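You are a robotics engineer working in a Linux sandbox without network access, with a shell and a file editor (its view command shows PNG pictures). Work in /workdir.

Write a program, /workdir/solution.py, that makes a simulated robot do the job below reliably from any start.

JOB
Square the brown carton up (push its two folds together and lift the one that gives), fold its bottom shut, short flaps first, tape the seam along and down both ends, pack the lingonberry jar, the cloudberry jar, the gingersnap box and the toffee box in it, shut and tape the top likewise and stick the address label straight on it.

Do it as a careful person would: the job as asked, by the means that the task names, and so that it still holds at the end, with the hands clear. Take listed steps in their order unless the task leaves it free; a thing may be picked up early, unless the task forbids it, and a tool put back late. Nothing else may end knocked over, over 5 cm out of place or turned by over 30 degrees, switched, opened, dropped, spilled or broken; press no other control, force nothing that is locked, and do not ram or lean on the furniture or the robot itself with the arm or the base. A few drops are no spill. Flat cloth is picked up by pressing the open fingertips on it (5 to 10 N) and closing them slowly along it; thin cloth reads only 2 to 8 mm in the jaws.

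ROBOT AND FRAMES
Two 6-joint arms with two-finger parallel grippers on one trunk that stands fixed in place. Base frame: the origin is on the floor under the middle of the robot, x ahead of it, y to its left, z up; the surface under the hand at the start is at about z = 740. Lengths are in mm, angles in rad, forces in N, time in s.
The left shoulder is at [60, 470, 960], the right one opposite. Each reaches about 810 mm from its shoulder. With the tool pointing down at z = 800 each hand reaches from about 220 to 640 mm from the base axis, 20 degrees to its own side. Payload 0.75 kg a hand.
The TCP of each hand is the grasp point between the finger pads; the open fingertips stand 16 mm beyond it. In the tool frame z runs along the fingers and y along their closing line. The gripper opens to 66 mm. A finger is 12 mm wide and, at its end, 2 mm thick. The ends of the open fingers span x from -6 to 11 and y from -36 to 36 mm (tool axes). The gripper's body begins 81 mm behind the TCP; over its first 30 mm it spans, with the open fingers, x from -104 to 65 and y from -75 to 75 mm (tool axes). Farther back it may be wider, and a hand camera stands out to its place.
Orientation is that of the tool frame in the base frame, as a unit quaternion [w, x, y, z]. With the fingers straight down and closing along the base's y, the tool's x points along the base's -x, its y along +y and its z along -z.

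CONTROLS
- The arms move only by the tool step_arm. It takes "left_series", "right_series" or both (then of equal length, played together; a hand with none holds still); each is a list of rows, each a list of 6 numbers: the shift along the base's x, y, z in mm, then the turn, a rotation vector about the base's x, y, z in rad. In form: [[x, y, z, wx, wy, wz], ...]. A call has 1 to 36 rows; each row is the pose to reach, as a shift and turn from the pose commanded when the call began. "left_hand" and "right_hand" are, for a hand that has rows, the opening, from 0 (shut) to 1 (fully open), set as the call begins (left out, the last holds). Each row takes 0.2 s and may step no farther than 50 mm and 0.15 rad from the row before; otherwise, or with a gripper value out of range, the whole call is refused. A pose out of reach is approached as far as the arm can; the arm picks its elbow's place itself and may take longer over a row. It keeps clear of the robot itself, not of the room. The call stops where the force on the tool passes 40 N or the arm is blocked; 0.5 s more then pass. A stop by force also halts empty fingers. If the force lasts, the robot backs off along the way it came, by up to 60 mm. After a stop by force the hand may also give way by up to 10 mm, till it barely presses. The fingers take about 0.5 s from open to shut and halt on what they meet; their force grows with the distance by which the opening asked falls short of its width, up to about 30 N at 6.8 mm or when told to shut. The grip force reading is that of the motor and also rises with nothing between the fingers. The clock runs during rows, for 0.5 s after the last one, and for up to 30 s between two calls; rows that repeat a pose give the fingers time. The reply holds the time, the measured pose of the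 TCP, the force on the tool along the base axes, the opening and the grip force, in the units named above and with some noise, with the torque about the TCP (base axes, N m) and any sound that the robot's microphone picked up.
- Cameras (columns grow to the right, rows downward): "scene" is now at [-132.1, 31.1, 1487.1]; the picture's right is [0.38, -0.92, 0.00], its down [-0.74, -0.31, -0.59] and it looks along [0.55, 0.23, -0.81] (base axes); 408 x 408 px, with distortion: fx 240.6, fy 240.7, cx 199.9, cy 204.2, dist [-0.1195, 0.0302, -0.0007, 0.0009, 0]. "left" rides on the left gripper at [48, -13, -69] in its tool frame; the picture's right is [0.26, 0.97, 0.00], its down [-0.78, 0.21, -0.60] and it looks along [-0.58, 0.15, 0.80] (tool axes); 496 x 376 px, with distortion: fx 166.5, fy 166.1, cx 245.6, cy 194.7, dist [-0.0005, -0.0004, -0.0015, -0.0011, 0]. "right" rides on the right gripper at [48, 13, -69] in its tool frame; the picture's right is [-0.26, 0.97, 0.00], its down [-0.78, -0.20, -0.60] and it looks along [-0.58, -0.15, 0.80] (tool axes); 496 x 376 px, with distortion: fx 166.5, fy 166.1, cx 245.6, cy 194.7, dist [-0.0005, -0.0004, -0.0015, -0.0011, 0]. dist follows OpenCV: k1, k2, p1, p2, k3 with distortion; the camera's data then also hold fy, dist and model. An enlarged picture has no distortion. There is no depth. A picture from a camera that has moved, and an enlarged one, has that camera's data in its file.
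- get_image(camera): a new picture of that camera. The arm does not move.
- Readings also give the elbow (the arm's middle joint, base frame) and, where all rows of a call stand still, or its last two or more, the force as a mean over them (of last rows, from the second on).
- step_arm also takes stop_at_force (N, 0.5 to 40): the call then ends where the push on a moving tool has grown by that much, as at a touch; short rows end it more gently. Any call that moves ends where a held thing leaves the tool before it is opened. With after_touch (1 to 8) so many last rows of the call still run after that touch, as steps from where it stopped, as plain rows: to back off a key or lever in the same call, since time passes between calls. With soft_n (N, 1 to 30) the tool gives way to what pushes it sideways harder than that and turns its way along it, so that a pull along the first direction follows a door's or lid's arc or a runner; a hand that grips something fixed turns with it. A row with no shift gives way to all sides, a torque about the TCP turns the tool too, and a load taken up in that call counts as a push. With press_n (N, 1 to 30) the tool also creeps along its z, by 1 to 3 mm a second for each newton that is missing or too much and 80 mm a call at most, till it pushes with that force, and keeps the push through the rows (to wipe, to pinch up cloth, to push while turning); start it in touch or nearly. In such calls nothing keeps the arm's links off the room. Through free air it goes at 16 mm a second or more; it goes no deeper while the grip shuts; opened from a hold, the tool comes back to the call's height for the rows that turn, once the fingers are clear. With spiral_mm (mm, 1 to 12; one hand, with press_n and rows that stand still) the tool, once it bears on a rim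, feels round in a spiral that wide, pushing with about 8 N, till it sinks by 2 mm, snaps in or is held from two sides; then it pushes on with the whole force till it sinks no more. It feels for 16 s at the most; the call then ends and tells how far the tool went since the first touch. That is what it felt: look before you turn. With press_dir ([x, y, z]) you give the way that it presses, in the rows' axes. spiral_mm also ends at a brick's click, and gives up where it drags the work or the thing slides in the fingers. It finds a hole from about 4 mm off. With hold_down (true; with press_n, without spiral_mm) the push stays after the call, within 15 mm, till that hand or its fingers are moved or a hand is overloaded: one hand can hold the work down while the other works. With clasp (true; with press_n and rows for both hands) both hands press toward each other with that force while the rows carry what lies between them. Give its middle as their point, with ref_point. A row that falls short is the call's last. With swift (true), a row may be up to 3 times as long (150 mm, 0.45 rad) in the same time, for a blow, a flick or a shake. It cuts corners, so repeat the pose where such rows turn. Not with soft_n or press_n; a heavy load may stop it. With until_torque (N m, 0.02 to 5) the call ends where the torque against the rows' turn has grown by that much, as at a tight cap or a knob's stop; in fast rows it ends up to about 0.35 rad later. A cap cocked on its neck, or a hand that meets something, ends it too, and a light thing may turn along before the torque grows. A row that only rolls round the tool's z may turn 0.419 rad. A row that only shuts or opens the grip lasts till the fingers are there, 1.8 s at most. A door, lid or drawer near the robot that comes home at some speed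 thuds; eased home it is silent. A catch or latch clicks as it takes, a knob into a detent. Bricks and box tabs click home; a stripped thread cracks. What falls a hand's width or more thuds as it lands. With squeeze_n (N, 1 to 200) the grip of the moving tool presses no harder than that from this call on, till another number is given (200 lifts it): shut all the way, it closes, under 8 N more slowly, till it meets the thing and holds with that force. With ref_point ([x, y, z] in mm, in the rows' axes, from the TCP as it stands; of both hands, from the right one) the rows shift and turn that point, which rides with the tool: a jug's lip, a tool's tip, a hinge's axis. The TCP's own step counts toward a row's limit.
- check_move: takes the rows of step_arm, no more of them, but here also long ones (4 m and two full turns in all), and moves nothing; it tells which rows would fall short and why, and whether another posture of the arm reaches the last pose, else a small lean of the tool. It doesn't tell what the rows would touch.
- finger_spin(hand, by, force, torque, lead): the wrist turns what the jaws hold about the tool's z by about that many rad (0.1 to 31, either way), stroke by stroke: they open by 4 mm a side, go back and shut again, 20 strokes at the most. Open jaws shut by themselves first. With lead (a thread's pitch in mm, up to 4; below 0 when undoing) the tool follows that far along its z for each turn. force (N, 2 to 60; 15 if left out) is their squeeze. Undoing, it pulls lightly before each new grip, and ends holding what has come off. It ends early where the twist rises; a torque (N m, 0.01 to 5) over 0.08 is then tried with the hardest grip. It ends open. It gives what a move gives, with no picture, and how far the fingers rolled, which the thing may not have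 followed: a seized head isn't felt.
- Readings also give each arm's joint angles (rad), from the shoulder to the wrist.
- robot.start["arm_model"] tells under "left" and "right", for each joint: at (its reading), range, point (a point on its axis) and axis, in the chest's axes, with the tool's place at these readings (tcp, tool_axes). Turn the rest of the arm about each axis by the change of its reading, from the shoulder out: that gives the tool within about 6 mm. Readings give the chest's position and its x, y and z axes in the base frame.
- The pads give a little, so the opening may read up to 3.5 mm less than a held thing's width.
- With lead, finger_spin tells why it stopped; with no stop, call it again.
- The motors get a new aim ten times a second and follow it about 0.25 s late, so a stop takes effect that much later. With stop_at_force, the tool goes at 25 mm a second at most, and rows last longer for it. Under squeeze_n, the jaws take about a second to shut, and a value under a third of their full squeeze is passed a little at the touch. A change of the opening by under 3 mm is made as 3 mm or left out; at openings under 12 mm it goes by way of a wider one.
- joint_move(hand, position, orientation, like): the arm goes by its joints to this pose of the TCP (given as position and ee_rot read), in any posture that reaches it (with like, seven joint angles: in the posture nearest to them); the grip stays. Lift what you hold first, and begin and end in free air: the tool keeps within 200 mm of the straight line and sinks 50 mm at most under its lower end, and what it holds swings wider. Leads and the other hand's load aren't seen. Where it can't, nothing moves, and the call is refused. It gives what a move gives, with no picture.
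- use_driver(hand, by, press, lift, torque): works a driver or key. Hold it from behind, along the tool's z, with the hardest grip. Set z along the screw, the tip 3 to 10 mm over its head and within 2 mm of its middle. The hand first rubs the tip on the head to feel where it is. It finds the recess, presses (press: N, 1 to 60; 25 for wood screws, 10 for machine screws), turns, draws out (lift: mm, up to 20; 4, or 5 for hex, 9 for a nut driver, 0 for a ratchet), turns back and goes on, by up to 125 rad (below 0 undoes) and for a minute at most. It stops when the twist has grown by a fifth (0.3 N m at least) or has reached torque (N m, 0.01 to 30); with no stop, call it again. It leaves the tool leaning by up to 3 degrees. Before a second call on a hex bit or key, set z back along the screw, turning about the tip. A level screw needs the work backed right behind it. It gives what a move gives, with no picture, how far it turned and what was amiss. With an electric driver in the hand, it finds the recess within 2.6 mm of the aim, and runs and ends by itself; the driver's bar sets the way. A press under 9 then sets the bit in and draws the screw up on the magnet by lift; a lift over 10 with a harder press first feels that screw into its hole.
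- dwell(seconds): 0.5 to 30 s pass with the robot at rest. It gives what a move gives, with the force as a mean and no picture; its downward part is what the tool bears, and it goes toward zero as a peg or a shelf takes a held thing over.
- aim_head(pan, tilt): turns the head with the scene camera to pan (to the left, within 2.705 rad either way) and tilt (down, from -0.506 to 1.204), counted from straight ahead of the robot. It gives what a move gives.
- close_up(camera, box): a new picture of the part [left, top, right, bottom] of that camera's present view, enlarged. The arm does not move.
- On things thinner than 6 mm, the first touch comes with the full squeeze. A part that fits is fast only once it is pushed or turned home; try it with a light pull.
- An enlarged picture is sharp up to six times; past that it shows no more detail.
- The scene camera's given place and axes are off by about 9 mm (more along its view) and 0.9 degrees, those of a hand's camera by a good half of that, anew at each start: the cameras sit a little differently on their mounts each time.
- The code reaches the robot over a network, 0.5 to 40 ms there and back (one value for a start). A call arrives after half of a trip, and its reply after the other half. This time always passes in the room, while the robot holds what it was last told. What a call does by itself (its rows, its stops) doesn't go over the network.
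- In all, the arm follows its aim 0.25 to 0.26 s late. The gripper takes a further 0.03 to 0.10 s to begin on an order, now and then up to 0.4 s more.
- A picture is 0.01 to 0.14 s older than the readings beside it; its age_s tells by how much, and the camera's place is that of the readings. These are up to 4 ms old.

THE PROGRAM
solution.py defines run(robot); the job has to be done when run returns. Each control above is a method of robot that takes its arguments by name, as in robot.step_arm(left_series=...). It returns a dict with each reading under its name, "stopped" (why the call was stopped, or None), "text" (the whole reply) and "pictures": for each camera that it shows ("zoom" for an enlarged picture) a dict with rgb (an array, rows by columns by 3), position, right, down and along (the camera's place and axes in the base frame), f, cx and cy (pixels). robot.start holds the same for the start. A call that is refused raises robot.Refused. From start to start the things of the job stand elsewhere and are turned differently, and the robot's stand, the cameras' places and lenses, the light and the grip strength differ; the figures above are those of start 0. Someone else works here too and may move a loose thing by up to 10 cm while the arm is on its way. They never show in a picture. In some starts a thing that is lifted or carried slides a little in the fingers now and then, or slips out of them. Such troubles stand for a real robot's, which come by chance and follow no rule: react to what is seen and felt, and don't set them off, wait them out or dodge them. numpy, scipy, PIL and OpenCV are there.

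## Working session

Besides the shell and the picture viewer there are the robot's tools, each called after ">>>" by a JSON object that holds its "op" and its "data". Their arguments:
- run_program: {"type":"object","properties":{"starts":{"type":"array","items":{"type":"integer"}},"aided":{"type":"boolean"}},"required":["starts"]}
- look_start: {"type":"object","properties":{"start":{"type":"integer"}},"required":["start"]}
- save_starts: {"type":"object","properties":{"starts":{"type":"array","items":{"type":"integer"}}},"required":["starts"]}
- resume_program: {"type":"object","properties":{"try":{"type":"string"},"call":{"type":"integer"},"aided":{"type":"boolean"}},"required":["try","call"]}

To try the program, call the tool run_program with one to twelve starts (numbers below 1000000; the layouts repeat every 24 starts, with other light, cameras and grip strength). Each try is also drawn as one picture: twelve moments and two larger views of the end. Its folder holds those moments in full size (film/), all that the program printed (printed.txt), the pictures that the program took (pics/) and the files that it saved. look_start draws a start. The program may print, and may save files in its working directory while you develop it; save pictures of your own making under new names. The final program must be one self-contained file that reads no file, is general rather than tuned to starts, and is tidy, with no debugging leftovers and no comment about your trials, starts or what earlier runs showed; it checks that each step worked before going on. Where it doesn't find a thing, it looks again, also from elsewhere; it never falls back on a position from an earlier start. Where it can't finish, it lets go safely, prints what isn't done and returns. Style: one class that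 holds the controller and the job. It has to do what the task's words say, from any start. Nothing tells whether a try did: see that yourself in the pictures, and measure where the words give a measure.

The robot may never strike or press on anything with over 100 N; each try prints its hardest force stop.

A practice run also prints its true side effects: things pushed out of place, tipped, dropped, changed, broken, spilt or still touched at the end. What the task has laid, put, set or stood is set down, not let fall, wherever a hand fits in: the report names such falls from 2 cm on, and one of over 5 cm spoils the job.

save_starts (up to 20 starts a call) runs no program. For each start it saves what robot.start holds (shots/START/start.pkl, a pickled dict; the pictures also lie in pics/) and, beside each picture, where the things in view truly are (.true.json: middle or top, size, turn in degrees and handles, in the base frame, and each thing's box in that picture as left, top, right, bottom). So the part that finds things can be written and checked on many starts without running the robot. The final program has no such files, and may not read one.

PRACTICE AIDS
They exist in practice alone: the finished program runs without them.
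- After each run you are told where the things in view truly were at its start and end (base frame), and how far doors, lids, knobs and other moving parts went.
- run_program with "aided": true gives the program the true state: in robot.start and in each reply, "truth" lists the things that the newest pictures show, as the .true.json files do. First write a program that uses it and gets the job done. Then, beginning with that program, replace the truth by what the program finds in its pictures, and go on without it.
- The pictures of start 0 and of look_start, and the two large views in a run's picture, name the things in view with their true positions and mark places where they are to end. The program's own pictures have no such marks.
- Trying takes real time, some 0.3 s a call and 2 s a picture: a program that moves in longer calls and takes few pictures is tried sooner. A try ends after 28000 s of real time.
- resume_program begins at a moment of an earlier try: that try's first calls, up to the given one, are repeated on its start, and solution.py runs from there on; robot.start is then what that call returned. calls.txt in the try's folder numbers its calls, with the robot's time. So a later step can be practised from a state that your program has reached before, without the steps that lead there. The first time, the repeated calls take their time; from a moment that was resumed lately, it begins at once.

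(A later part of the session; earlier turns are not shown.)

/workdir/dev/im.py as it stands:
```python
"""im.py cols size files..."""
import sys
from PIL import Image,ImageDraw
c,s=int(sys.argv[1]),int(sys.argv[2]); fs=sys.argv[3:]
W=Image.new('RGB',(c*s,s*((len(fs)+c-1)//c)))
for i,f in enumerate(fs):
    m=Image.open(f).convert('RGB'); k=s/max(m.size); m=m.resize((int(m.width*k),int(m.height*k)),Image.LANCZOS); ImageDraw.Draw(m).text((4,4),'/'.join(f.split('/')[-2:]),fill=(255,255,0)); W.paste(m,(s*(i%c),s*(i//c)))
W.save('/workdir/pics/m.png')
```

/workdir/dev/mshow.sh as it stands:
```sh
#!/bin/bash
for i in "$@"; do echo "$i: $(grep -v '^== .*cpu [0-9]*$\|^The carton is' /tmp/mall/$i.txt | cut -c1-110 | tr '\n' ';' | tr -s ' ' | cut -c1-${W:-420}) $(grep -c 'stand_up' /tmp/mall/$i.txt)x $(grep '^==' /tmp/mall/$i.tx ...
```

```bash
cd /workdir/dev; cat c4_shape.py
```

```text
CARD = 3.5
SIZES = dict(zip(ITEMS, (vec(85, 50, 40), vec(70, 45, 35), vec(52, 52, 66), vec(52, 52, 66))))
SIDES = ('near', 'right', 'far', 'left')
END = 103.5                                 # from the carton's middle to the outside of an end wall
BOTTOM_UP, UPRIGHT = 175.0, 105.5           # height of the shut end above the table
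ROLLER, ROLLER_RADIUS = vec(141.5, -50.5, 0), 12.0
FIRST, LAST = 158.0, -168.0                 # where the roller begins and ends on the carton's outline
SPLAYED = vec(-58, 0, -58, 0)                # where the flaps rest while the carton is packed
ASTRIDE = 58.0                              # the opening of the hand that folds the bottom's first long flap
CLASPING = {'left': 0, 'right': 40}          # the openings of the hands that clasp the carton
HOLDING = 40.0                              # the opening of the hand that holds the taped flaps down, clear of the creases
TAPING = {'left': 1, 'right': -1}           # the sides to which the wrists are bent
FLAT = 12.0                                 # the lean up to which the carton counts as flat
ROLLS = (0, 9, -9, 18, -18, 25, -25)         # how far the left hand may be rolled to take a box
GAPE = 12.0                                 # how much wider than an item the hand opens
HANDLE = 22.0                               # the width of the tape gun's handle
LABEL = vec(76, 114)
LABEL_PLACE = -26.0                         # how far from the seam its middle goes
LABEL_PINCH = 14.0                          # how far the fingertips reach onto it
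GUN_HEIGHT = 29.0                           # of its middle plane when it lies on its side
GUN = [block((-153, -29, -18), (-14, -7, 18)), block((-14, -16, -27), (94, 33, 29)), block((16, -46, -27), (64, 63, 29)),
       block((-2, -34, -27), (82, 51, 29)), block((70, -45, -29), (135, -20, 29)), block((128, -63, -29), (154, -26, 29))]
GUN_PINCH = (vec(-38, -18, -4), tool(180))  # the hand on the handle, its camera toward the nose
GUN_GRASP = relative(GUN_PINCH, (np.zeros(3), np.eye(3)))


def lying_carton(x, y, yaw, lean=90.0, shut=False):
    """The carton on a long wall whose middle is at x, y; its `upper` end faces the robot."""
    floor = (vec(x, y, TABLE), rz(yaw))
    return {'floor': floor, 'frame': within(floor, (vec(70 * cos(lean), 0, CARD + 70 * sin(lean)), rx(90))), 'lean': lean,
            'upper': np.zeros(4), 'lower': np.full(4, 90.0 * shut), 'top': None}


def yaw_of(frame):
    return bearing(frame[1][:, 0])


def squared(flat, shove):
    return lying_carton(*(flat['floor'][0] + shove * flat['floor'][1][:, 0])[:2], yaw_of(flat['floor']))


def item_boxes(name, frame):
    x, y, z = SIZES[name] / 2
    if 'jar' in name:
        return placed(frame, [(np.zeros(3), rz(a), vec(x, 0.42 * y, z)) for a in (0, 45, 90, 135)])
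    return placed(frame, [block((-x, -y, -z), (x, y, z))])


def standing_carton(x, y, yaw, top, upper=(0, 0, 0, 0), lean=90.0):
    floor = (vec(x, y, TABLE), rz(yaw))
    return {'floor': floor, 'frame': raised(floor, top - 54), 'lean': lean, 'upper': vec(*upper),
            'lower': np.full(4, 90.0 * (top == UPRIGHT)), 'top': top}


def carton_panels(carton):
    """Walls and flaps as boxes, by side and part."""
    slant = 70 * vec(cos(carton['lean']), sin(carton['lean']), 0)
    panels = {}
    for k, side in enumerate(SIDES):
        long, way = k % 2 == 0, 1 if k in (1, 2) else -1
        half, height = (100, 50.5) if long else (70, 47.0)
        wall = within(carton['frame'], (way * (slant if long else vec(100, 0, 0)),
                                        rz(180 * (k // 2) + (0 if long else carton['lean']))))
        panels[side, 'wall'] = placed(wall, [block((-half, -CARD, -height), (half, 0, height))])[0]
        for part, way in (('upper', 1), ('lower', -1)):
            hinge = within(wall, (way * height * UP, rx(-way * carton[part][k])))
            panels[side, part] = placed(hinge, [block((2.5 - half, -CARD, 0), (half - 2.5, 0, 70 * way))])[0]
    return panels


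def carton_boxes(carton, *without):
    """The carton's panels, but for the upper flaps of the sides named."""
    return [b for (side, part), b in carton_panels(carton).items() if part != 'upper' or side not in without]


def on_floor(carton, poses):
    """A list of {hand: pose} in the carton's floor frame as a path for each hand."""
    return {h: [within(carton['floor'], p[h]) for p in poses] for h in poses[0]}


def lifted(poses, by):
    return {h: raised(p, by) for h, p in poses.items()}


def facing(hand, dip, skew=0.0, roll=0.0):
    """Tool axes, in the carton's floor frame, of a hand that points at the carton from its own end."""
    return tool(90 + 90 * SIDE[hand] + skew, dip, roll)


def carried(carton, goal, lift):
    """The carton's frames on the way to a goal frame, with its lowest edge `lift` above the table."""
    corners = (skin(carton_boxes(carton), 500) - carton['frame'][0]) @ carton['frame'][1]
    frames = [between(carton['frame'], goal, part) for part in np.linspace(0, 1, 9)]
    return [carton['frame'], *[(vec(*p[:2], TABLE + lift - (corners @ r[2]).min()), r) for p, r in frames], goal]


def outline(top, way):
    """The roller's middle, and the outward normal, `way` mm from the middle of the seam, over the edge and down the end."""
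    flat, radius = END - 6, ROLLER_RADIUS + 5
    angle = np.clip((abs(way) - flat) / radius, 0, math.pi / 2)
    normal = vec(np.sign(way) * math.sin(angle), 0, math.cos(angle))
    down = max(0.0, abs(way) - flat - radius * math.pi / 2)
    return vec(np.clip(way, -flat, flat), 0, top - 5 - down) + radius * normal, normal


def leading(axes, normal, spots):
    """Of the tool's spots the one that first meets a face with this normal."""
    return min(spots, key=lambda s: normal @ axes @ vec(*s))


def span(frames, carton):
    """Points on the carton at each of its frames."""
    points = (skin(carton_boxes(carton), 45) - carton['frame'][0]) @ carton['frame'][1]
    return np.array([p + points @ r.T for p, r in frames])


class Moves:
    # ------------------------------------------------- the hands at the carton
    # Poses are in the carton's floor frame: x along it to the right, y away from the robot, z up from the table.

    @staticmethod
    def at_fold(hand, lean, squeeze, shove, across, dip, skew):
        """The left fingertips stop the left fold, and the right ones push the right fold up along its arc, while both
        shove the carton to the right. Past square, it rocks up on its right lower edge between them."""
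        rock = np.interp(lean, (108, 150), (0, 34))
        along, out = (vec(cos(a), 0, sin(a)) for a in (lean - rock, lean - rock + 90))
        if hand == 'left':
            dip = np.interp(lean, (30, 80, 90, 112, 150), (dip, 42, 42, 37, 15))
            point = vec(min(0, 1.3 * squeeze) - np.interp(lean, (45, 88), (200, 202)), 0, 10.5 * cos(dip))
            if lean > 88:
                point = 200 * vec(-cos(rock), 0, sin(rock)) + 11 * along + 0.5 * out + 4 * UP
        else:
            dip, skew = np.interp(lean, (10, 30), (dip, 55)), np.interp(lean, (20, 80), (skew, 0))
            point = 140 * along + vec(-squeeze, 0, 2)
            if lean > 88:
                point = np.interp(lean, (115, 135), (140, 130)) * along + 3 * out + 4 * UP
        return reaching(vec(100 + np.interp(lean, (30, 80), (0, shove)), across, 0) + point, facing(hand, dip, -SIDE[hand] * skew), TOE)

    @staticmethod
    def on_flat(hand, x, dip, skew):
        return reaching(vec(x, 0, np.interp(x, (-100, 40), (7, 12))), facing(hand, dip, skew), HEEL)

    @staticmethod
    def at_short_flap(hand, top, angle, skew):
        """The upper finger of the open hand on a short flap; the lower one stays outside the wall."""
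        dip, radius = np.interp(angle, (90, 135, 145), (58, 66, 70)), np.interp(angle, (90, 105), (52, 50))
        side = SIDE[hand]
        axes = facing(hand, dip, skew, 90 * side)
        normal = vec(side * cos(angle), 0, sin(angle))
        point = vec(side * (100 - radius * sin(angle)), 0, top - 7 + radius * cos(angle)) + CARD * normal
        return reaching(point, axes, leading(axes, normal, [(5, y * np.sign(axes[2, 1]), TIP) for y in (33, 35)]))

    @staticmethod
    def at_long_flap(hand, top, angle, radius, side, skew, dip, inside=False):
        """The shut hand on the near flap (side -1) or on the far one. A flap that leans out is lifted by its edge."""
        axes = facing(hand, dip, skew * side * SIDE[hand])
        normal = vec(0, side * cos(angle), sin(angle))
        point = vec(SIDE[hand] * np.interp(angle, (45, 80), (0, 8)), side * (70 - radius * sin(angle)), top - CARD + radius * cos(angle))
        corners = [(x, y, TIP) for x in (TOE[0], HEEL[0]) for y in (-3, 3)]
        if inside:
            return reaching(point, axes, leading(axes, -normal, corners))
        if angle < 0:
            point, normal = vec(0, side * (70 - 76 * sin(angle)), top - CARD + 70 * cos(angle) + radius - 70), vec(0, side, 0)
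        return reaching(point + CARD * normal, axes, leading(axes, normal, corners))

    @staticmethod
    def astride(hand, top, angle, radius, side, skew, dip):
        """The inner finger of the open hand on a long flap; the outer one, lower down, keeps the wall from giving way."""
        axes = rx(-22 * side) @ facing(hand, dip, skew * side * SIDE[hand])
        normal = vec(0, side * cos(angle), sin(angle))
        point = vec(SIDE[hand] * 6, side * (70 - radius * sin(angle)), top - CARD + radius * cos(angle)) + CARD * normal
        inner = -side * np.sign(axes[1, 1]) * (ASTRIDE / 2 + 1)
        return reaching(point, axes, leading(axes, normal, [(x, inner, TIP) for x in (TOE[0], HEEL[0])]))

    @staticmethod
    def on_top(top, height, x, y, skew, dip):
        """The open left hand on the shut flaps."""
        return reaching(vec(x, y, top + height), facing('left', dip, skew), HEEL)

    @staticmethod
    def at_seam(grasp, top, way, lean, off=0.0, y=0.0, tilt=0.0):
        """The right hand with the gun's roller `off` the carton's outline; at lean 0 the gun's nose points down.
        On the left end wall, a tilt lifts the wrist."""
        middle, normal = outline(top, way)
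        axes = rx(-np.interp(lean, (35, 60), (0, tilt))) @ np.column_stack([(sin(lean), 0, -cos(lean)), (cos(lean), 0, sin(lean)), (0, -1, 0)])
        return carrier((middle + off * normal + vec(0, y, 0) - axes @ ROLLER, axes), grasp)

    def cutting(self, grasp, top):
        """The gun so far above the tape's end that its blade has cut the tape."""
        return raised(self.at_seam(grasp, top, LAST, 65, 22), 150)

    @staticmethod
    def at_end_wall(hand, frame, gap, roll, tilt):
        """The fingertips at an end wall, for a frame that lies midway between the hands and rolls with the carton.
        The right hand rolls along and bears the carton, so it has to stay about level: steep fingertips slip."""
        normal = SIDE[hand] * frame[1][:, 0]
        axes = (frame[1] if hand == 'right' else rz(yaw_of(frame))) @ facing(hand, 0, 0, -SIDE[hand] * roll)
        if hand == 'right' and -axes[2, 0] * sin(tilt) > 0.22:
            tilt = math.degrees(math.asin(-0.22 / axes[2, 0]))
        axes = axes @ ry(tilt)
        return reaching(frame[0] + (END + gap) * normal, axes, leading(axes, normal, [TOE, HEEL]))

    # ------------------------------------------------------------ the variants

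    @staticmethod
    def ways_of_each(carton, keys, poses):
        """For each hand its variants: poses(hand, *key) in the carton's floor frame, entered from above."""
        def ways(hand):
            for key in keys[hand]:
                path = [within(carton['floor'], p) for p in poses(hand, *key)]
                yield key, [raised(path[0], 55), *path]
        return {h: ways(h) for h in keys}

    def drag_ways(self, carton, goal):
        """Fingertips press on the flat carton and drag it; it takes both hands to turn it."""
        frames = [relative(carton['floor'], between(carton['floor'], goal['floor'], t)) for t in np.linspace(0, 1, 5)]
        spots = {'left': (-40, -80), 'right': (160, 110)} if abs(yaw_of(frames[-1])) > 5 else {'right': (80,)}
        frames = frames if len(spots) == 2 else [(position, np.eye(3)) for position, _ in frames]
        keys = {h: list(itertools.product(own, (70, 55, 45), (0, 25, 50, -25))) for h, own in spots.items()}
        return self.ways_of_each(carton, keys, lambda h, *key: [within(f, self.on_flat(h, *key)) for f in frames])

    def square_ways(self, carton, shove):
        def ways(across):
            keys = {h: [(across, d, s) for s in (0, 20, 38) for d in dips] for h, dips in (('left', (66, 62)), ('right', (55, 62)))}
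            return self.ways_of_each(carton, keys, lambda h, *key: [self.at_fold(h, *s, shove, *key) for s in stations])

        stations = [(carton['lean'], -14)] + [s for s in ((10, 8), (30, 5), (80, 2), (110, 0), (130, 0), (146, 0)) if s[0] > carton['lean']]
        return tuple(map(ways, (0, -25, 25)))

    def short_flap_ways(self, carton):
        return self.ways_of_each(carton, dict.fromkeys(HANDS, ((0,), (12,), (-12,), (-22,))),
                                 lambda h, skew: [self.at_short_flap(h, carton['top'], a, skew) for a in (-25, 30, 90, 135, 160)])

    def long_flap_path(self, carton, hand, side, skew, dip, x=0.0):
        top, start = carton['top'], min(0, carton['upper'][1 + side])
        stations = [(part * start, 55) for part in (1, 0.7, 0.35) if start < -12 or part == 1]
        stations += [(0, 55), (20, 55), (45, 55), (60, 52), (75, 50), (95, 48)]
        path = [self.at_long_flap(hand, top, *station, side, skew, dip) for station in stations]
        outside = path[0][0] + vec(0, 20 * side, -2), path[0][1]
        return [within(carton['floor'], (p + vec(SIDE[hand] * x, 0, 0), r)) for p, r in (raised(outside, 70), outside, *path)]

    def astride_path(self, carton, hand, side, skew, dip):
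        stations = ((min(0, carton['upper'][1 + side]), 55), (20, 55), (45, 54), (60, 50), (75, 46), (95, 43))
        path = [self.astride(hand, carton['top'], *station, side, skew, dip) for station in stations]
        outside = path[0][0] + vec(0, 20 * side, -2), path[0][1]
        return [within(carton['floor'], pose) for pose in (raised(outside, 70), outside, *path)]

    def long_flap_ways(self, carton, hand, side):
        for x, dip, skew in itertools.product((0, 16, 32), (50, 60), (12, 0, 25, -12)):
            yield (skew, dip, x), {hand: self.long_flap_path(carton, hand, side, skew, dip, x)}

    def second_flap_rooms(self, carton, without=()):
        """For each hand and side that the long flaps may be begun with, the room for the other hand on the other side."""
        return {(h, side): self.room_for(self.long_flap_ways(carton, OTHER[h], -side), 0, -30, without) for side in (-1, 1) for h in HANDS}

    def first_flap_ways(self, carton, without=()):
        """One hand folds a long flap. Meanwhile the other one holds the empty carton by the opposite flap,
< truncated lines 259-324 >
...ip, skew), TOE)) for frame, gap, skew in stations]

        frames = [relative(carton['floor'], between(carton['floor'], goal['floor'], t)) for t in np.linspace(0, 1, 5)]
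        keys = [(dip, *skews) for dip in (42, 48) for skews in ((0, 0), (20, -20), (0, -20), (20, 0), (20, 20), (-20, -20))]
        return self.ways_of_each(carton, dict.fromkeys(HANDS, keys), poses)

    def clasp_ways(self, carton, goal):
        """The hands clasp the carton by its ends and roll it a quarter turn away from the robot, to its goal."""
        middle = relative(carton['frame'], (carton['frame'][0] + carton['floor'][1] @ vec(0, -24, 14), carton['floor'][1]))
        frames = [within(f, middle) for f in carried(carton, (goal['frame'][0], goal['frame'][1] @ rx(180)), 16)]
        keys = {'left': [(roll, tilt) for tilt in (48, 56, 40) for roll in (0, 25, -25)],
                'right': ((90, 33), (90, 24), (90, 42), (70, 33), (55, 33))}

        def ways(hand):
            for key in keys[hand]:
                path = [self.at_end_wall(hand, f, gap, *key) for f, gap in ((frames[0], 22), *zip(frames, [0] * 11), (frames[-1], 22))]
                yield key, [raised(path[0], 40), *path, raised(path[-1], 40)]
        return {h: ways(h) for h in HANDS}

    @staticmethod
    def gun_ways(gun, grasp=GUN_GRASP):
        """The right hand takes the lying gun by its handle and rolls it up on its nose, so that it can't swivel."""
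        for skew, lean in ((0, 0), (6, 0), (-6, 0), (6, 6), (12, 6), (12, 12), (16, 16), (-12, 0)):
            path = [carrier((vec(*gun[0][:2], TABLE + 63 * sin(a) + GUN_HEIGHT * cos(a)), gun[1] @ rx(a)), grasp) for a in (0, 22, 34, 46, 58, 66)]
            first = path[0][0] + 20 * sin(lean) * UP, gun[1] @ rx(lean) @ rz(skew) @ gun[1].T @ path[0][1]
            yield (skew, lean), {'right': [raised(first, 70), first, *path[1:-1], raised(path[-1], 130)]}

    @staticmethod
    def item_grasp(name, dip):
        """The tool's pose in an item's frame."""
        return vec(0, 0, SIZES[name][2] / 2 - (12 if 'jar' in name else 7)), tool(0, dip)

    def item_ways(self, hand, name, frame, dips, rolls):
        """Down onto an item, or onto its place, from above. A box may be taken with the hand rolled to one side."""
        toward = bearing(frame[0] - shoulder_of(hand))
        yaws = toward + np.arange(0, 360, 30) if 'jar' in name else yaw_of(frame) + vec(0, 180)
        for roll, dip in itertools.product((0,) if 'jar' in name else rolls, dips):
            for yaw in sorted(yaws, key=lambda a: abs(wrap(a - toward))):
                position, axes = within((frame[0], rz(yaw)), self.item_grasp(name, dip))
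                pose = reaching(position + 11 * axes[:, 2] + abs(roll) / 12 * UP, rz(yaw) @ rx(roll) @ rz(-yaw) @ axes, 11 * UP)
                yield dip, {hand: [raised(pose, 75), pose]}

    def packing_ways(self, name, dip):
        """The jars go in the middle, and the boxes at the ends, where the hand has to lean inward with them."""
        half, end = SIZES[name] / 2, 1 - 2 * (len(self.packed) % 2)
        for heading in (90, -90):
            if 'jar' in name:
                frames = [(vec(0, y * end, 5 + half[2]), rz(heading)) for y in (32, 30)]
            else:
                frames = [within((vec(x * end, y * np.sign(heading), 8), ry(-lean * end)), (vec(end * half[1], 0, half[2]), rz(heading)))
                          for x, lean in ((42, 22), (39, 22), (41, 26), (38, 18)) for y in (60 - half[0], 50 - half[0])]
            for frame in frames:
                frame = within(self.carton['floor'], frame)
                pose = within(frame, self.item_grasp(name, dip))
                yield frame, {'right': [raised(pose, 185), raised(pose, 60), pose]}

    @staticmethod
    def label_grasp(skew, dip, roll):
        """The tool's pose in the frame of the label's pinched end; x runs along the label."""
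        return reaching(np.zeros(3), tool(skew, dip, roll), (4, 0, TIP))

    def peel_ways(self, label):
        """The left hand pinches the end of the label that hangs over the feeder's edge, and draws it off."""
        end = within(label, (vec(0, LABEL_PINCH - LABEL[1] / 2, 0), rz(90)))
        for dip, skew, roll in itertools.product((12, 20), (0, -15, 15, -30, 30, -45), (90, -90)):
            pose = within(end, self.label_grasp(skew, dip, roll))
            path = [raised(backed(pose, 45), 30), backed(pose, 45), pose, raised(pose, 60), raised(pose, 130)]
            yield (skew, dip, roll), {'left': path}

    def over_top(self, key, y, height, slope, x=0.0):
        """The left hand with the label's pinched end at a height over the carton, and the label sloping down from it."""
        end = vec(x + LABEL_PINCH - LABEL[1] / 2, y, UPRIGHT + height), ry(slope)
        return within(end, self.label_grasp(*key))

    def on_label(self, x, y, skew, dip):
        return reaching(vec(x, y, UPRIGHT), facing('right', dip, skew), HEEL)

    def wipe_ways(self, y):
        for dip, skew in itertools.product((55, 65, 45), (0, 12, -12)):
            yield (skew, dip), {'right': [within(self.carton['floor'], self.on_label(x, y, skew, dip)) for x in (50, -52)]}

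    # -------------------------------------------------------------- the places

    def foot_room(self, carton, frames, without=()):
        """How far the carton keeps from other things at these frames."""
        return gaps(span(frames, carton), self.obstacles('carton', *without)).min()

    def carrying_room(self, carton, goal):
        """The room on the way to a goal; the carton needn't keep farther from anything than it is now."""
        frames = carried(carton, goal['frame'], 12)
        return min(self.foot_room(carton, frames[1:]) + max(5, 15 - self.foot_room(carton, frames[:1])), self.foot_room(goal, frames[-1:]) + 5)

    @staticmethod
    def best_of(candidates, tests, enough, least=-12.0):
        """The first candidate that has enough room in all tests, else the one with the most: its room and itself."""
        best = (least, None)
        for candidate in candidates:
            room = np.inf
            for test in tests:
                room = min(room, test(candidate, best[0] + 1))
                if room <= best[0] + 1.5:
                    break
            else:
                best = (room, candidate)
                if room >= enough:
                    break
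        return best

    def room_for(self, ways, opening, beat, without=(), **options):
        room, _, paths, _ = self.choose(ways, self.obstacles('carton', *without), [], 12, beat, openings=for_both(opening), **options)
        return room if paths else -np.inf

    def rolling_room(self, carton, goal, beat):
        return self.room_for(self.clasp_ways(carton, goal), CLASPING, beat, kink=0.4)

    def standing_place(self, lying, top, beat=-12.0):
        """Where a lying carton can be stood up."""
        y, yaw = lying['floor'][0][1], yaw_of(lying['floor'])
        if self.room_for(self.pinch_ways(lying, lying), 30, beat) < beat:
            return -np.inf, None
        places = (standing_carton(u, v, w, top) for w in (yaw, -90) for v in (y, y + 40, y - 40) for u in (330, 300, 360, 275))
        return self.best_of(places, [lambda c, b: self.carrying_room(lying, c), lambda c, b: self.room_for(self.pinch_ways(lying, c), 30, max(b, beat))], 7)

    def turning_place(self, lying, top, beat=-12.0):
        """Where a lying carton can be turned to, so that a hand gets between it and the robot to stand it up."""
        def turned(goal, shift):
            return {**lying, **lying_carton(*(lying['floor'][0] + shift * rz((yaw + goal) / 2)[:, 0])[:2], goal, lying['lean'], top == UPRIGHT)}

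        yaw = yaw_of(lying['floor'])
        least = min(self.foot_room(lying, [lying['frame']]), 12)
        places = (turned(goal, shift) for shift in (0, 30, 60, -30, 90) for goal in (-45, -55, -35, -65) if goal > yaw + 5)
        return self.best_of(places, [
            lambda c, b: self.foot_room(lying, [between(lying['frame'], c['frame'], t) for t in (0.3, 0.6, 1)]) - least + 10,
            lambda c, b: self.standing_place(c, top, max(b, beat))[0],
            lambda c, b: self.room_for(self.turn_ways(lying, c), 0, max(b, beat))], 7, beat)

    def squaring_place(self, flat):
        """Where there is room to square the flat carton up, best also to stand it up, and how far to shove it."""
        x, y = within(flat['floor'], (vec(70, 0, 0), np.eye(3)))[0][:2]
        yaw = yaw_of(flat['floor'])
        moves = sorted(itertools.product(range(310, 491, 20), range(-160, 161, 20), {-90, -80, -70, -100, yaw}),
                       key=lambda m: math.hypot(m[0] - 440, m[1], 2 * (m[2] - yaw), 2 * (m[2] + 80)))
        places = [lying_carton(u - 70 * cos(w), y + v - 70 * sin(w), w, flat['lean']) for u, v, w in moves]
        least = min(self.foot_room(flat, [flat['frame']]) - 1, 8)
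        places = [flat] + [c for c in places if self.foot_room(flat, [between(flat['frame'], c['frame'], t) for t in (0.3, 0.6, 1)]) >= least]
        tests = [lambda c, b: self.room_for(self.square_ways(*c), 0, b),
                 lambda c, b: np.inf if c[0] is flat else self.room_for(self.drag_ways(flat, c[0]), 66, b),
                 lambda c, b: self.foot_room(squared(*c), [squared(*c)['frame']]) - 5,
                 lambda c, b: self.standing_place(squared(*c), BOTTOM_UP, b)[0]]
        best = self.best_of(((c, shove) for c in places if c['floor'][0][0] > 400 for shove in (45, 0, 80)), tests, 7, 4)
        if best[1] is None:
            tests[-1] = lambda c, b: max(place(squared(*c), BOTTOM_UP, b)[0] for place in (self.standing_place, self.turning_place))
            best = self.best_of(((c, shove) for c in places for shove in (45, 0, 80)), tests, 6, -8)
        return best

    def lying_place(self, carton, beat=-12.0):
        """Where the carton, its bottom taped, can be rolled over and then stood up."""
        y = carton['floor'][0][1]
        places = (lying_carton(u, y + v, w, shut=True) for w in (-70, -85) for v in (-30, 0, -70) for u in (420, 400, 445, 380, 470))
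        return self.best_of(places, [
            lambda c, b: self.foot_room(carton, carried(carton, (c['frame'][0], c['frame'][1] @ rx(180)), 16)[1:]) + 5,
            lambda c, b: self.rolling_room(carton, c, max(b, beat)),
            lambda c, b: self.standing_place(c, UPRIGHT, max(b, beat) - 3)[0] + 3], 10)

    def working_place(self, top):
        """Where the hands have room to shut and tape the carton."""
        gone = ITEMS if top == UPRIGHT else ()
        free = self.obstacles('carton', 'gun', *gone)
        grips = {'left': 66, 'right': 22}
        shut = lambda c: {**c, 'upper': np.full(4, 90.0)}
        opened = lambda c: {**c, 'upper': SPLAYED * (top == UPRIGHT)}
        tests = [lambda c, b: self.foot_room(c, [c['frame']]) + 5,
                 lambda c, b: self.room_for(self.pinch_ways(c, c), 30, b - 5) + 5,
                 lambda c, b: self.last_end_way(shut(c), GUN_GRASP, free, min(b, 14))[0],
                 lambda c, b: self.room_for(self.short_flap_ways(c), 66, b - 5, gone) + 5,
                 lambda c, b: max(self.second_flap_rooms(opened(c), gone).values()) + 5,
                 lambda c, b: self.room_for(self.first_flap_ways(opened(c), gone), 50, b - 5, gone) + 5,
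                 lambda c, b: self.choose(self.first_end_ways(shut(c), GUN_GRASP), free, carton_boxes(shut(c)), 20, b, openings=grips,
                                          held={'right': placed(GUN_GRASP, GUN)}, bends=TAPING)[0]]
        if top == BOTTOM_UP:
            tests.append(lambda c, b: self.lying_place(shut(c), b - 5)[0] + 5)
        else:
            tests.append(lambda c, b: self.room_for(self.splay_ways(c), 0, b - 5) + 5)
        spots = sorted(itertools.product(range(300, 421, 20), range(-220, -39, 20), (-42, -50, -58, -66)),
                       key=lambda s: math.hypot(s[0] - 360, s[1] + 130, 4 * (s[2] + 50)))
        return self.best_of((standing_carton(*s, top) for s in spots), tests, 11 if top == BOTTOM_UP else 5.5)

    def item_in_hand(self, name, dip):
        return placed(relative(self.item_grasp(name, dip), (np.zeros(3), np.eye(3))), [block(-SIZES[name] / 2, SIZES[name] / 2)])

    def ways_in(self, name):
        """For each dip of the right hand that leaves it about the most room in the carton: the item's place and the path."""
        sides = [b for (_, part), b in carton_panels(self.carton).items() if part != 'lower']
        found = {dip: self.choose(self.packing_ways(name, dip), self.obstacles('carton', name) + sides, [], 6, bends={'right': 1},
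                                  openings={'right': SIZES[name][1] + 8}, held={'right': [] if 'jar' in name else self.item_in_hand(name, dip)})
                 for dip in (78, 85, 70, 62)}
        least = min(4, max(f[0] for f in found.values()) - 1)
        return {dip: (f[1], f[2]['right']) for dip, f in found.items() if f[0] >= least}

    def item_room(self, hand, name, frame, dips, beat=-np.inf, rolls=(0,)):
        return self.choose(self.item_ways(hand, name, frame, dips, rolls), self.obstacles(name), [], 6, beat,
                           openings={hand: SIZES[name][1] + GAPE}, bends={hand: 1})

    def free_places(self, name, spots, apart):
        """The item's frames at those spots where it stands firmly, on the table or on the board, and apart from other things."""
        half, others = SIZES[name] / 2, self.obstacles(name, 'board')
        for (x, y), yaw in itertools.product(spots, (0,) if 'jar' in name else (-90, -65, -115, -40)):
            points = vec(x, y, TABLE + 4) + skin([block(-half * (1, 1, 0), half * (1, 1, 0))], 30) @ rz(yaw).T
            beside = gaps(points[:, None], self.world['board']).min() > 10
            if beside or gaps((points[:, None] + vec(x, y, TABLE + 4)) / 2, self.world['board']).max() < -3.9:
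                if gaps((points + 15 * UP)[None], others, 100.0)[0] > apart:
                    yield vec(x, y, TABLE + 8 * (not beside) + half[2]), rz(yaw)

    def passing_place(self, name, left, right):
        """Where the left hand can set an item down for the right hand to take it, each at one of its dips."""
        spots = sorted(itertools.product(range(240, 481, 15), range(-210, 151, 15)), key=lambda p: math.hypot(p[0] - 300, p[1]))
        return self.best_of(self.free_places(name, spots, 18), [lambda f, b: self.item_room('right', name, f, right, b)[0],
                                                                lambda f, b: self.item_room('left', name, f, left, b)[0]], 6)

    def spare_place(self, name, dips):
        """Where the left hand can set an item down out of everything's way."""
        start = self.things[name][0]
        spots = sorted(itertools.product(range(270, 511, 20), range(120, 601, 20)), key=lambda p: math.dist(p, start[:2]))
        return self.best_of(self.free_places(name, spots, 75), [lambda f, b: self.item_room('left', name, f, dips, b)[0]], 6)
```

```bash
cd /workdir/dev; d=$(ls -d ../runs/*_start150|tail -1); cat hs.py; python3 hs.py 150 156 163; python3 hs.py 150 586 602; grep -n -A12 "def note_grasp" dev.py; ls $d | grep -E "s(29|30|57|59|70|71|72)" | tr '\n' ' '
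```

```text
import pickle,sys,glob
import numpy as np
from c0_geom import *
np.set_printoptions(precision=0,suppress=True,linewidth=170)
d=sorted(glob.glob('/workdir/runs/*_start%s'%sys.argv[1]))[-1]; T=pickle.load(open(d+'/trace.pkl','rb'))
for t in T:
    if int(sys.argv[2])<=t['n']<=int(sys.argv[3]) and t['name']=='step_arm':
        out=[]
        for h in HANDS:
            if t[h]['moved']:
                p,R=relative(t['floor'],forward(h,t[h]['q'])); a=relative(t['floor'],forward(h,t[h]['aim']))[0]
                out.append('%s %s lag %s F %s w%.0f'%(h[0],p,a-p,t[h]['F']@t['floor'][1],t[h]['w']))
        print(t['n'],*out,t['heard'][7:60],t['stop'] and 'STOP' or '')
156 r [319.   4. 187.] lag [-1. -0. -3.] F [4. 2. 1.] w22  
158 l [-19.   2. 269.] lag [  3.  -2. -10.] F [20. -5.  3.] w65  
159 l [-10.  -2. 201.] lag [ -6.   2. -12.] F [ 6. -1. 13.] w66  
160 l [-10.  -1. 195.] lag [-6.  1. -7.] F [-1.  1.  3.] w66  STOP
163 r [304.   5. 184.] lag [-0. -0.  0.] F [  8.   7. -14.] w22  
586 r [-291.   24.  148.] lag [-1. -0. -2.] F [12. -9.  1.] w23  
587 l [  7.  30. 126.] lag [-1.  2. -7.] F [-8.  0.  6.] w40  
588 l [  5.  31. 159.] lag [ 1.  1. -0.] F [-2.  0. -7.] w40  
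589 l [-568.  348.  347.] lag [-2. -1.  3.] F [6. 9. 5.] w40  
590 r [-289.    5.  312.] lag [-0. -0.  2.] F [  2.   0. -12.] w23 snap 
592 r [-93. 162. 314.] lag [ 1. -1.  0.] F [-7. 16. -7.] w22  
594 r [ 340. -106.  285.] lag [  17. -101. -105.] F [13.  8. -5.] w22  
595 r [ 357. -209.  182.] lag [ 0.  2. -2.] F [3. 1. 0.] w22  
597 r [ 349. -217.   48.] lag [ 0.  1. -1.] F [ 5.  2. -1.] w22  
598 r [ 358. -223.   27.] lag [  9.  -2. -11.] F [-6. -0.  0.] w22  STOP
599 r [ 360. -224.   27.] lag [  7.  -1. -11.] F [-0.  1.  3.] w22  STOP
601 l [-570.  345.  347.] lag [1. 2. 3.] F [ 0. -1. -0.] w56  
602 r [ 360. -224.   27.] lag [-0. -0.  0.] F [0. 0. 3.] w38  
102:    def note_grasp(s,score,g,view):
103-        t=s.true_grasp(); s.record('grasp2',view,true=t); rl=lambda g:g[0]+g[1]@ROLLER
104-        print(s.n,'  grasp %.2f'%score,'turn %.0f'%np.degrees(turn_of(g[1]@GUN_GRASP[1].T))[1],'err',t and (rl(g)-rl(t)).round(),'w',s.width('right'))
105-    def guide(s,*st,**k):
106-        super().guide(*st,**k)
107-        if not s.mock() and s.truth and SWIVEL and k.get('force') and (st[-1][0] in(FIRST-12,20,-49,-95,LAST) or st[-1][0] in(92,-134) and 'rip' in s.heard()):
108-            keep=s.reading; heard=s.heard(); v=s.look_by('right'); t=s.true_grasp(); s.record('rc',v); s.reading=keep
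109-            if t: print(s.n,'     at',st[-1][0],'f %.1f steer %.0f'%(k['force'],s.steer),heard[7:],'w',s.width('right'),'turn %.0f'%np.degrees(turn_of(t[1]@GUN_GRASP[1].T))[1],relative(s.carton['floor'],within(within(s.pose('right'),t),(ROLLER,np.eye(3))))[0].round(),'tilt',s.tilt)
110-    def note_clasp(s,paths,k):
111-        if s.mock() or not CLASP: return
112-        keep=s.reading; v=s.look(s.pose('left')[0]/2+s.pose('right')[0]/2,450); s.record('clasp',v); s.reading=keep; c=s.truth['carton']; R=s.carton['floor'][1]
113-        print(s.n,'   clasp',k,'%.0f'%s.reach_across(),*[((s.pose(h)[0]-paths[h][k][0])@R).round().astype(int) for h in HANDS],'tilt',c['tilt'],'yaw',c['yaw'],'z',c['centre'][2])
114-    def note_tape(s,view,g):
s295_grasp2.png s300_grasp2.png s307_thing.png s308_carton.png s309_tape.png s578_grasp2.png s591_grasp2.png s596_grasp2.png s706_grasp2.png s718_grasp2.png s724_grasp2.png 
```

```bash
cd /workdir/dev; d=$(ls -d ../runs/*_start150|tail -1); python3 im.py 3 496 $d/s578_grasp2.png $d/s591_grasp2.png $d/s596_grasp2.png $d/s295_grasp2.png $d/s300_grasp2.png $d/s724_grasp2.png; grep -h "snap" -A2 ../runs/11[2-5]*/log.txt | grep grasp | cut -c1-80 | head -40
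```

```text
547   grasp 0.45 turn 1 err [  1. -14.   7.] w 22.0
552   grasp 0.66 turn -3 err [ 2. -3.  1.] w 22.0
262   grasp 0.48 turn 0 err [  1. -12.   6.] w 22.1
206   grasp 0.39 turn -10 err [ -5. -20.  29.] w 22.7
211   grasp 0.58 turn -4 err [-6. -2. -0.] w 21.8
213   grasp 0.34 turn -13 err [ -1. -23.  30.] w 23.0
213   grasp 0.34 turn -13 err [ -1. -23.  30.] w 23.0
207   grasp 0.46 turn 1 err [ 1. -9.  5.] w 22.0
585   grasp 0.62 turn -8 err [-1. -8.  2.] w 22.0
656   grasp 0.58 turn -5 err [-1. -6.  3.] w 22.0
295   grasp 0.42 turn -18 err [ -7. -26.  48.] w 23.6
300   grasp 0.51 turn -13 err [ 2. -2. -2.] w 22.0
591   grasp 0.41 turn -18 err [-10. -22.  50.] w 23.2
596   grasp 0.34 turn -39 err [ 20.  -4. -13.] w 22.0
718   grasp 0.37 turn -19 err [ -6. -28.  49.] w 23.6
718   grasp 0.37 turn -19 err [ -6. -28.  49.] w 23.6
235   grasp 0.59 turn -1 err [-0. -9.  4.] w 22.1
558   grasp 0.64 turn -4 err [-1. -4.  2.] w 21.8
217   grasp 0.45 turn -0 err [  1. -11.   7.] w 22.0
222   grasp 0.61 turn 1 err [ 2.  1. -3.] w 21.8
297   grasp 0.50 turn 0 err [ -0. -12.   5.] w 22.3
302   grasp 0.51 turn -2 err [ 4. -1. -3.] w 21.8
386   grasp 0.55 turn 3 err [  0. -10.   4.] w 22.0
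391   grasp 0.60 turn -7 err [ 2.  1. -2.] w 21.8
470   grasp 0.47 turn 0 err [  2. -10.   3.] w 22.0
475   grasp 0.62 turn -3 err [ 2.  1. -2.] w 21.8
561   grasp 0.48 turn 4 err [  1. -10.   3.] w 22.3
566   grasp 0.58 turn -1 err [ 3. -0. -3.] w 21.8
643   grasp 0.49 turn 2 err [  1. -12.   4.] w 22.0
648   grasp 0.55 turn -3 err [ 3. -1. -2.] w 21.8
```

View /workdir/pics/m.png

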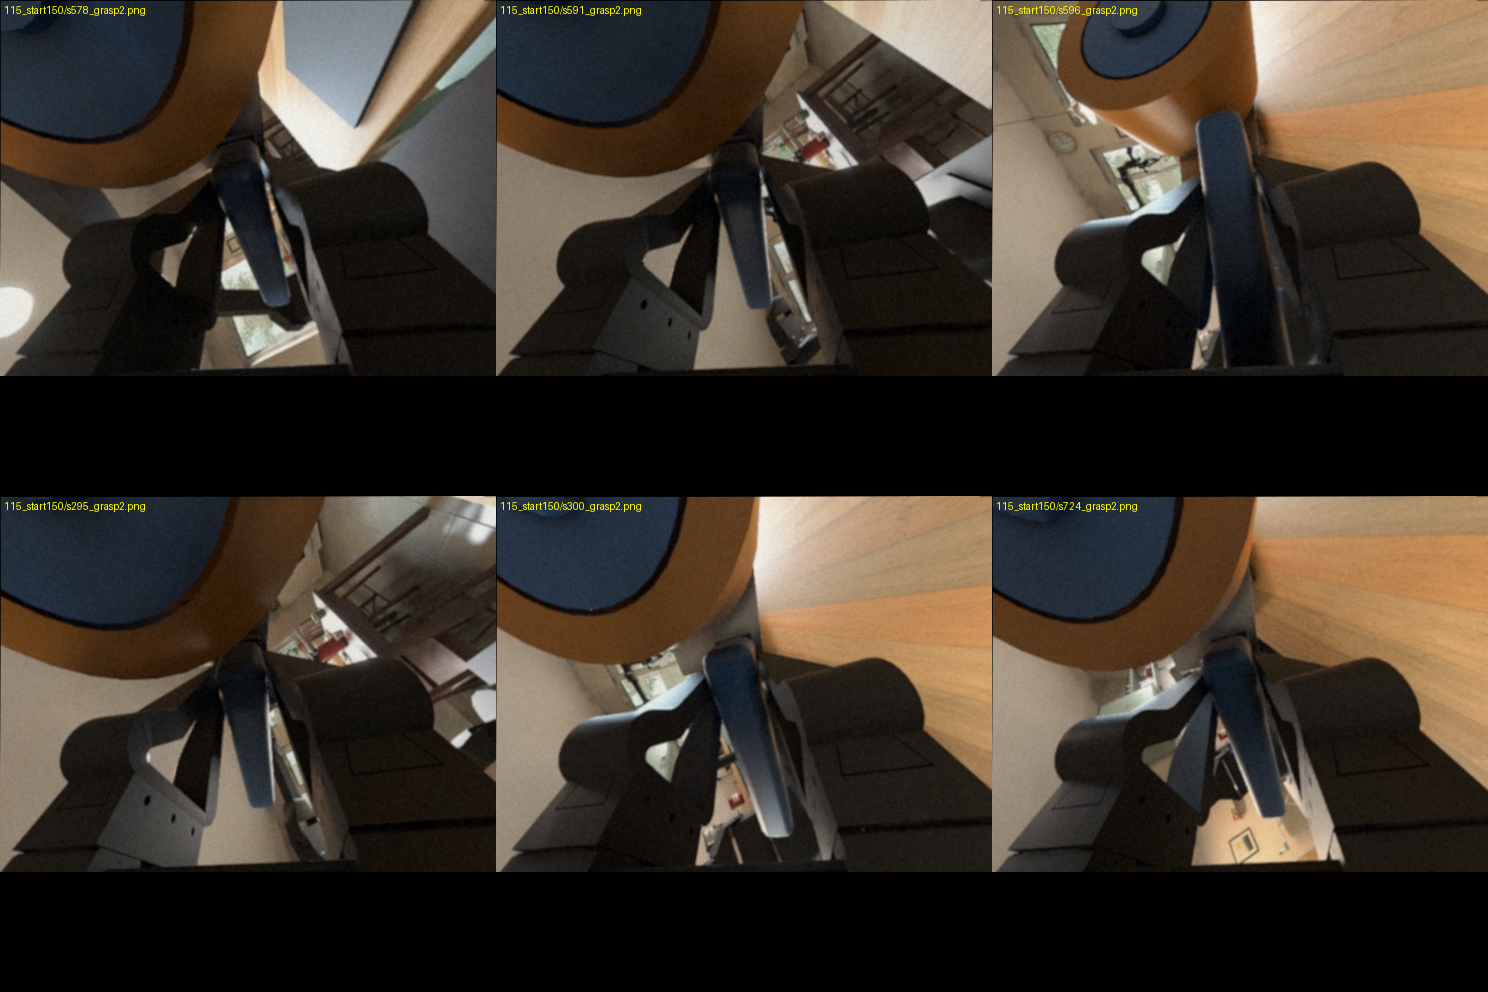

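```bash
cd /workdir/dev; d=$(ls -d ../runs/*_start149|tail -1); sed -n '1,/== 126/p' $d/log.txt | cut -c1-170 | grep -v "see15\|see150"; cat wi.py; ./mshow.sh $(seq 0 23) | cut -c1-200 | head -120
```

```text
== 42 drag 61s cpu 25
56 89s carton 450 0.59 [ 438. -156.] -89 lean 2 [-5. -1.  3.  1.] | err [1. 3.] 0 tilt 0 lean 2 [0. 0. 0. 0.]
== 56 square_up 89s cpu 26
   pick square the carton up 5 {'left': (-25, 62, 0), 'right': (-25, 62, 38)}
84   opened [0.33, 0.5, 0.51]  err [ 3. -3.] 1 tilt 1 lean 38 [0. 0. 0. 0.]
93 143s carton 450 0.56 [ 432. -261.] -87 lean 87 [-1.  6.  2. -0.] | err [-0.  3.] 1 tilt 0 lean 86 [0. 0. 0. 0.]
== 93 stand_up 143s cpu 27
   pick carry the carton -8 2
Mishap: there is no room to carry the carton.
102 158s carton 450 0.64 [ 433. -262.] -87 lean 87 [-2.  0.  3. -1.] | err [1. 4.] 1 tilt 0 lean 86 [0. 0. 0. 0.]
== 108 stand_up 158s cpu 31
   pick carry the carton -7 2
  >> 109 right hand out of reach, approached as far as the arm can: row 27 (row 27: the arm would meet the robot's body; short by 4.0 mm and 0.0 rad)
  >> 110 right hand out of reach, approached as far as the arm can: row 1 (row 1: the arm would meet the robot's body; short by 14.0 mm and 0.0 rad)
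  >> 111 right hand out of reach, approached as far as the arm can: row 1 (row 1: the arm would meet the robot's body; short by 13.0 mm and 0.0 rad)
Mishap: the right arm does not get through.
120 181s carton 450 0.64 [ 433. -262.] -87 lean 87 [-2. -0.  3. -1.] | err [1. 4.] 1 tilt 0 lean 86 [0. 0. 0. 0.]
== 126 stand_up 181s cpu 34
from wt import *
def state(f):
    b=Off(); b.__dict__.update(pickle.load(open(f,'rb'))); return b
if __name__=='__main__':
  for f in sys.argv[1:]:
    b=state(f); name=b.unpacked()[0]; c=b.carton
    sides=[x for (_,part),x in carton_panels(c).items() if part!='lower']
    print(f[8:],name,c['floor'][0][:2],round(yaw_of(c['floor'])),c['upper'].round(),[(dip,round(r[0]),relative(c['floor'],r[1])[0].round(),round(yaw_of(relative(c['floor'],r[1])))) for dip in (78,85,70,62) for r in [b.choose(b.packing_ways(name,dip),b.obstacles('carton',name)+sides,[],6,bends={'right':1},openings={'right':SIZES[name][1]+8},held={'right':[]})]])
0: == 1 drag 0s cpu 80 plan 80; pick square the carton up 5 {'left': (25, 62, 0), 'right': (25, 62, 0)}; pick take the tape gun 8 (12, 12); pick put the tape gun back 8 (12, 12); pick clasp the carton
1: == 1 drag 0s cpu 6 plan 5; mock ok, 921 s; 3x cpu 25
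2: == 1 drag 0s cpu 22 plan 21; pick carry the carton 8 6; mock ok, 922 s; 3x cpu 41
3: == 1 drag 0s cpu 94 plan 94; pick square the carton up 5 {'left': (-25, 66, 38), 'right': (-25, 62, 38)}; mock ok, 887 s; 3x cpu 112
4: == 1 drag 0s cpu 13 plan 12; pick clasp the carton 6 {'left': (0, 56), 'right': (70, 33)}; mock ok, 938 s; 3x cpu 40
5:  pick carry the carton 9 6; pick carry the carton 9 6; mock ok, 929 s; 4x cpu 21
6:  pick square the carton up 9 {'left': (0, 66, 20), 'right': (0, 62, 38)}; pick carry the carton 9 6; mock ok, 897 s; 4x cpu 20
7: == 1 drag 0s cpu 32 plan 32; pick drag the carton 7 {'left': (-80, 55, 25), 'right': (160, 70, 0)}; pick carry the carton 9 6; mock ok, 943 s; 5x cpu 58
8:  pick carry the carton 8 6; pick take the tape gun 7 (6, 0); pick put the tape gun back 7 (6, 0); pick carry the carton 9 6; pick take the tape gun 7 (6, 0); pick put the tape gun back 7 (6, 0); mo
9:  pick square the carton up 8 {'left': (25, 66, 38), 'right': (25, 62, 0)}; pick carry the carton 7 2; pick carry the carton 9 6; mock ok, 920 s; 3x cpu 24
10: == 1 drag 0s cpu 11 plan 11; pick square the carton up 8 {'left': (0, 62, 20), 'right': (0, 62, 0)}; pick carry the carton 7 1; pick fold a long flap 6 ('left', 1, 0, 40); pick carry the carton 9 
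11: == 1 drag 0s cpu 265 plan 264; pick square the carton up -3 {'left': (-25, 66, 0), 'right': (-25, 62, 38)}; pick carry the carton -2 6; mock ok, 935 s; 3x cpu 285
12: == 1 drag 0s cpu 14 plan 14; pick clasp the carton 7 {'left': (0, 56), 'right': (55, 33)}; pick carry the carton 9 6; pick fold the short flaps 7 {'left': (0,), 'right': (-22,)}; mock ok, 966 s; 3
13: == 1 drag 0s cpu 35 plan 35; pick drag the carton 6 {'left': (-40, 45, 0), 'right': (160, 70, 0)}; pick square the carton up 1 {'left': (0, 66, 38), 'right': (0, 62, 0)}; pick turn the carton 3 {'
14:  pick square the carton up 8 {'left': (25, 66, 38), 'right': (25, 62, 0)}; pick carry the carton 8 1; pick clasp the carton 7 {'left': (0, 56), 'right': (90, 42)}; mock ok, 921 s; 3x cpu 24
15: == 1 drag 0s cpu 128 plan 127; pick square the carton up 5 {'left': (25, 66, 38), 'right': (25, 62, 0)}; pick carry the carton 8 1; pick carry the carton 9 6; mock ok, 903 s; 4x cpu 146
16: == 1 drag 0s cpu 108 plan 108; pick drag the carton 8 {'left': (-80, 45, 50), 'right': (160, 70, 50)}; pick square the carton up 5 {'left': (-25, 66, 38), 'right': (-25, 55, 0)}; pick carry the ca
17: == 1 drag 0s cpu 38 plan 38; pick turn the carton 8 {'left': (42, 20, 0), 'right': (48, 20, -20)}; pick carry the carton 8 1; pick carry the carton 9 6; mock ok, 923 s; 4x cpu 62
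18: == 1 drag 0s cpu 6 plan 6; pick clasp the carton 8 {'left': (0, 56), 'right': (70, 33)}; pick carry the carton 9 6; mock ok, 918 s; 3x cpu 66
19:  mock ok, 929 s; 3x cpu 21
20: == 1 drag 0s cpu 14 plan 13; pick square the carton up 7 {'left': (-25, 62, 20), 'right': (-25, 62, 20)}; pick carry the carton 9 6; pick carry the carton 9 6; mock ok, 900 s; 4x cpu 31
21:  pick carry the carton 8 6; pick carry the carton 9 6; mock ok, 928 s; 4x cpu 24
22:  pick square the carton up 8 {'left': (-25, 66, 0), 'right': (-25, 55, 20)}; pick carry the carton 9 6; mock ok, 897 s; 4x cpu 19
23:  pick square the carton up 9 {'left': (-25, 66, 0), 'right': (-25, 62, 20)}; pick carry the carton 8 6; pick carry the carton 8 1; pick carry the carton 9 6; mock ok, 932 s; 4x cpu 28
```

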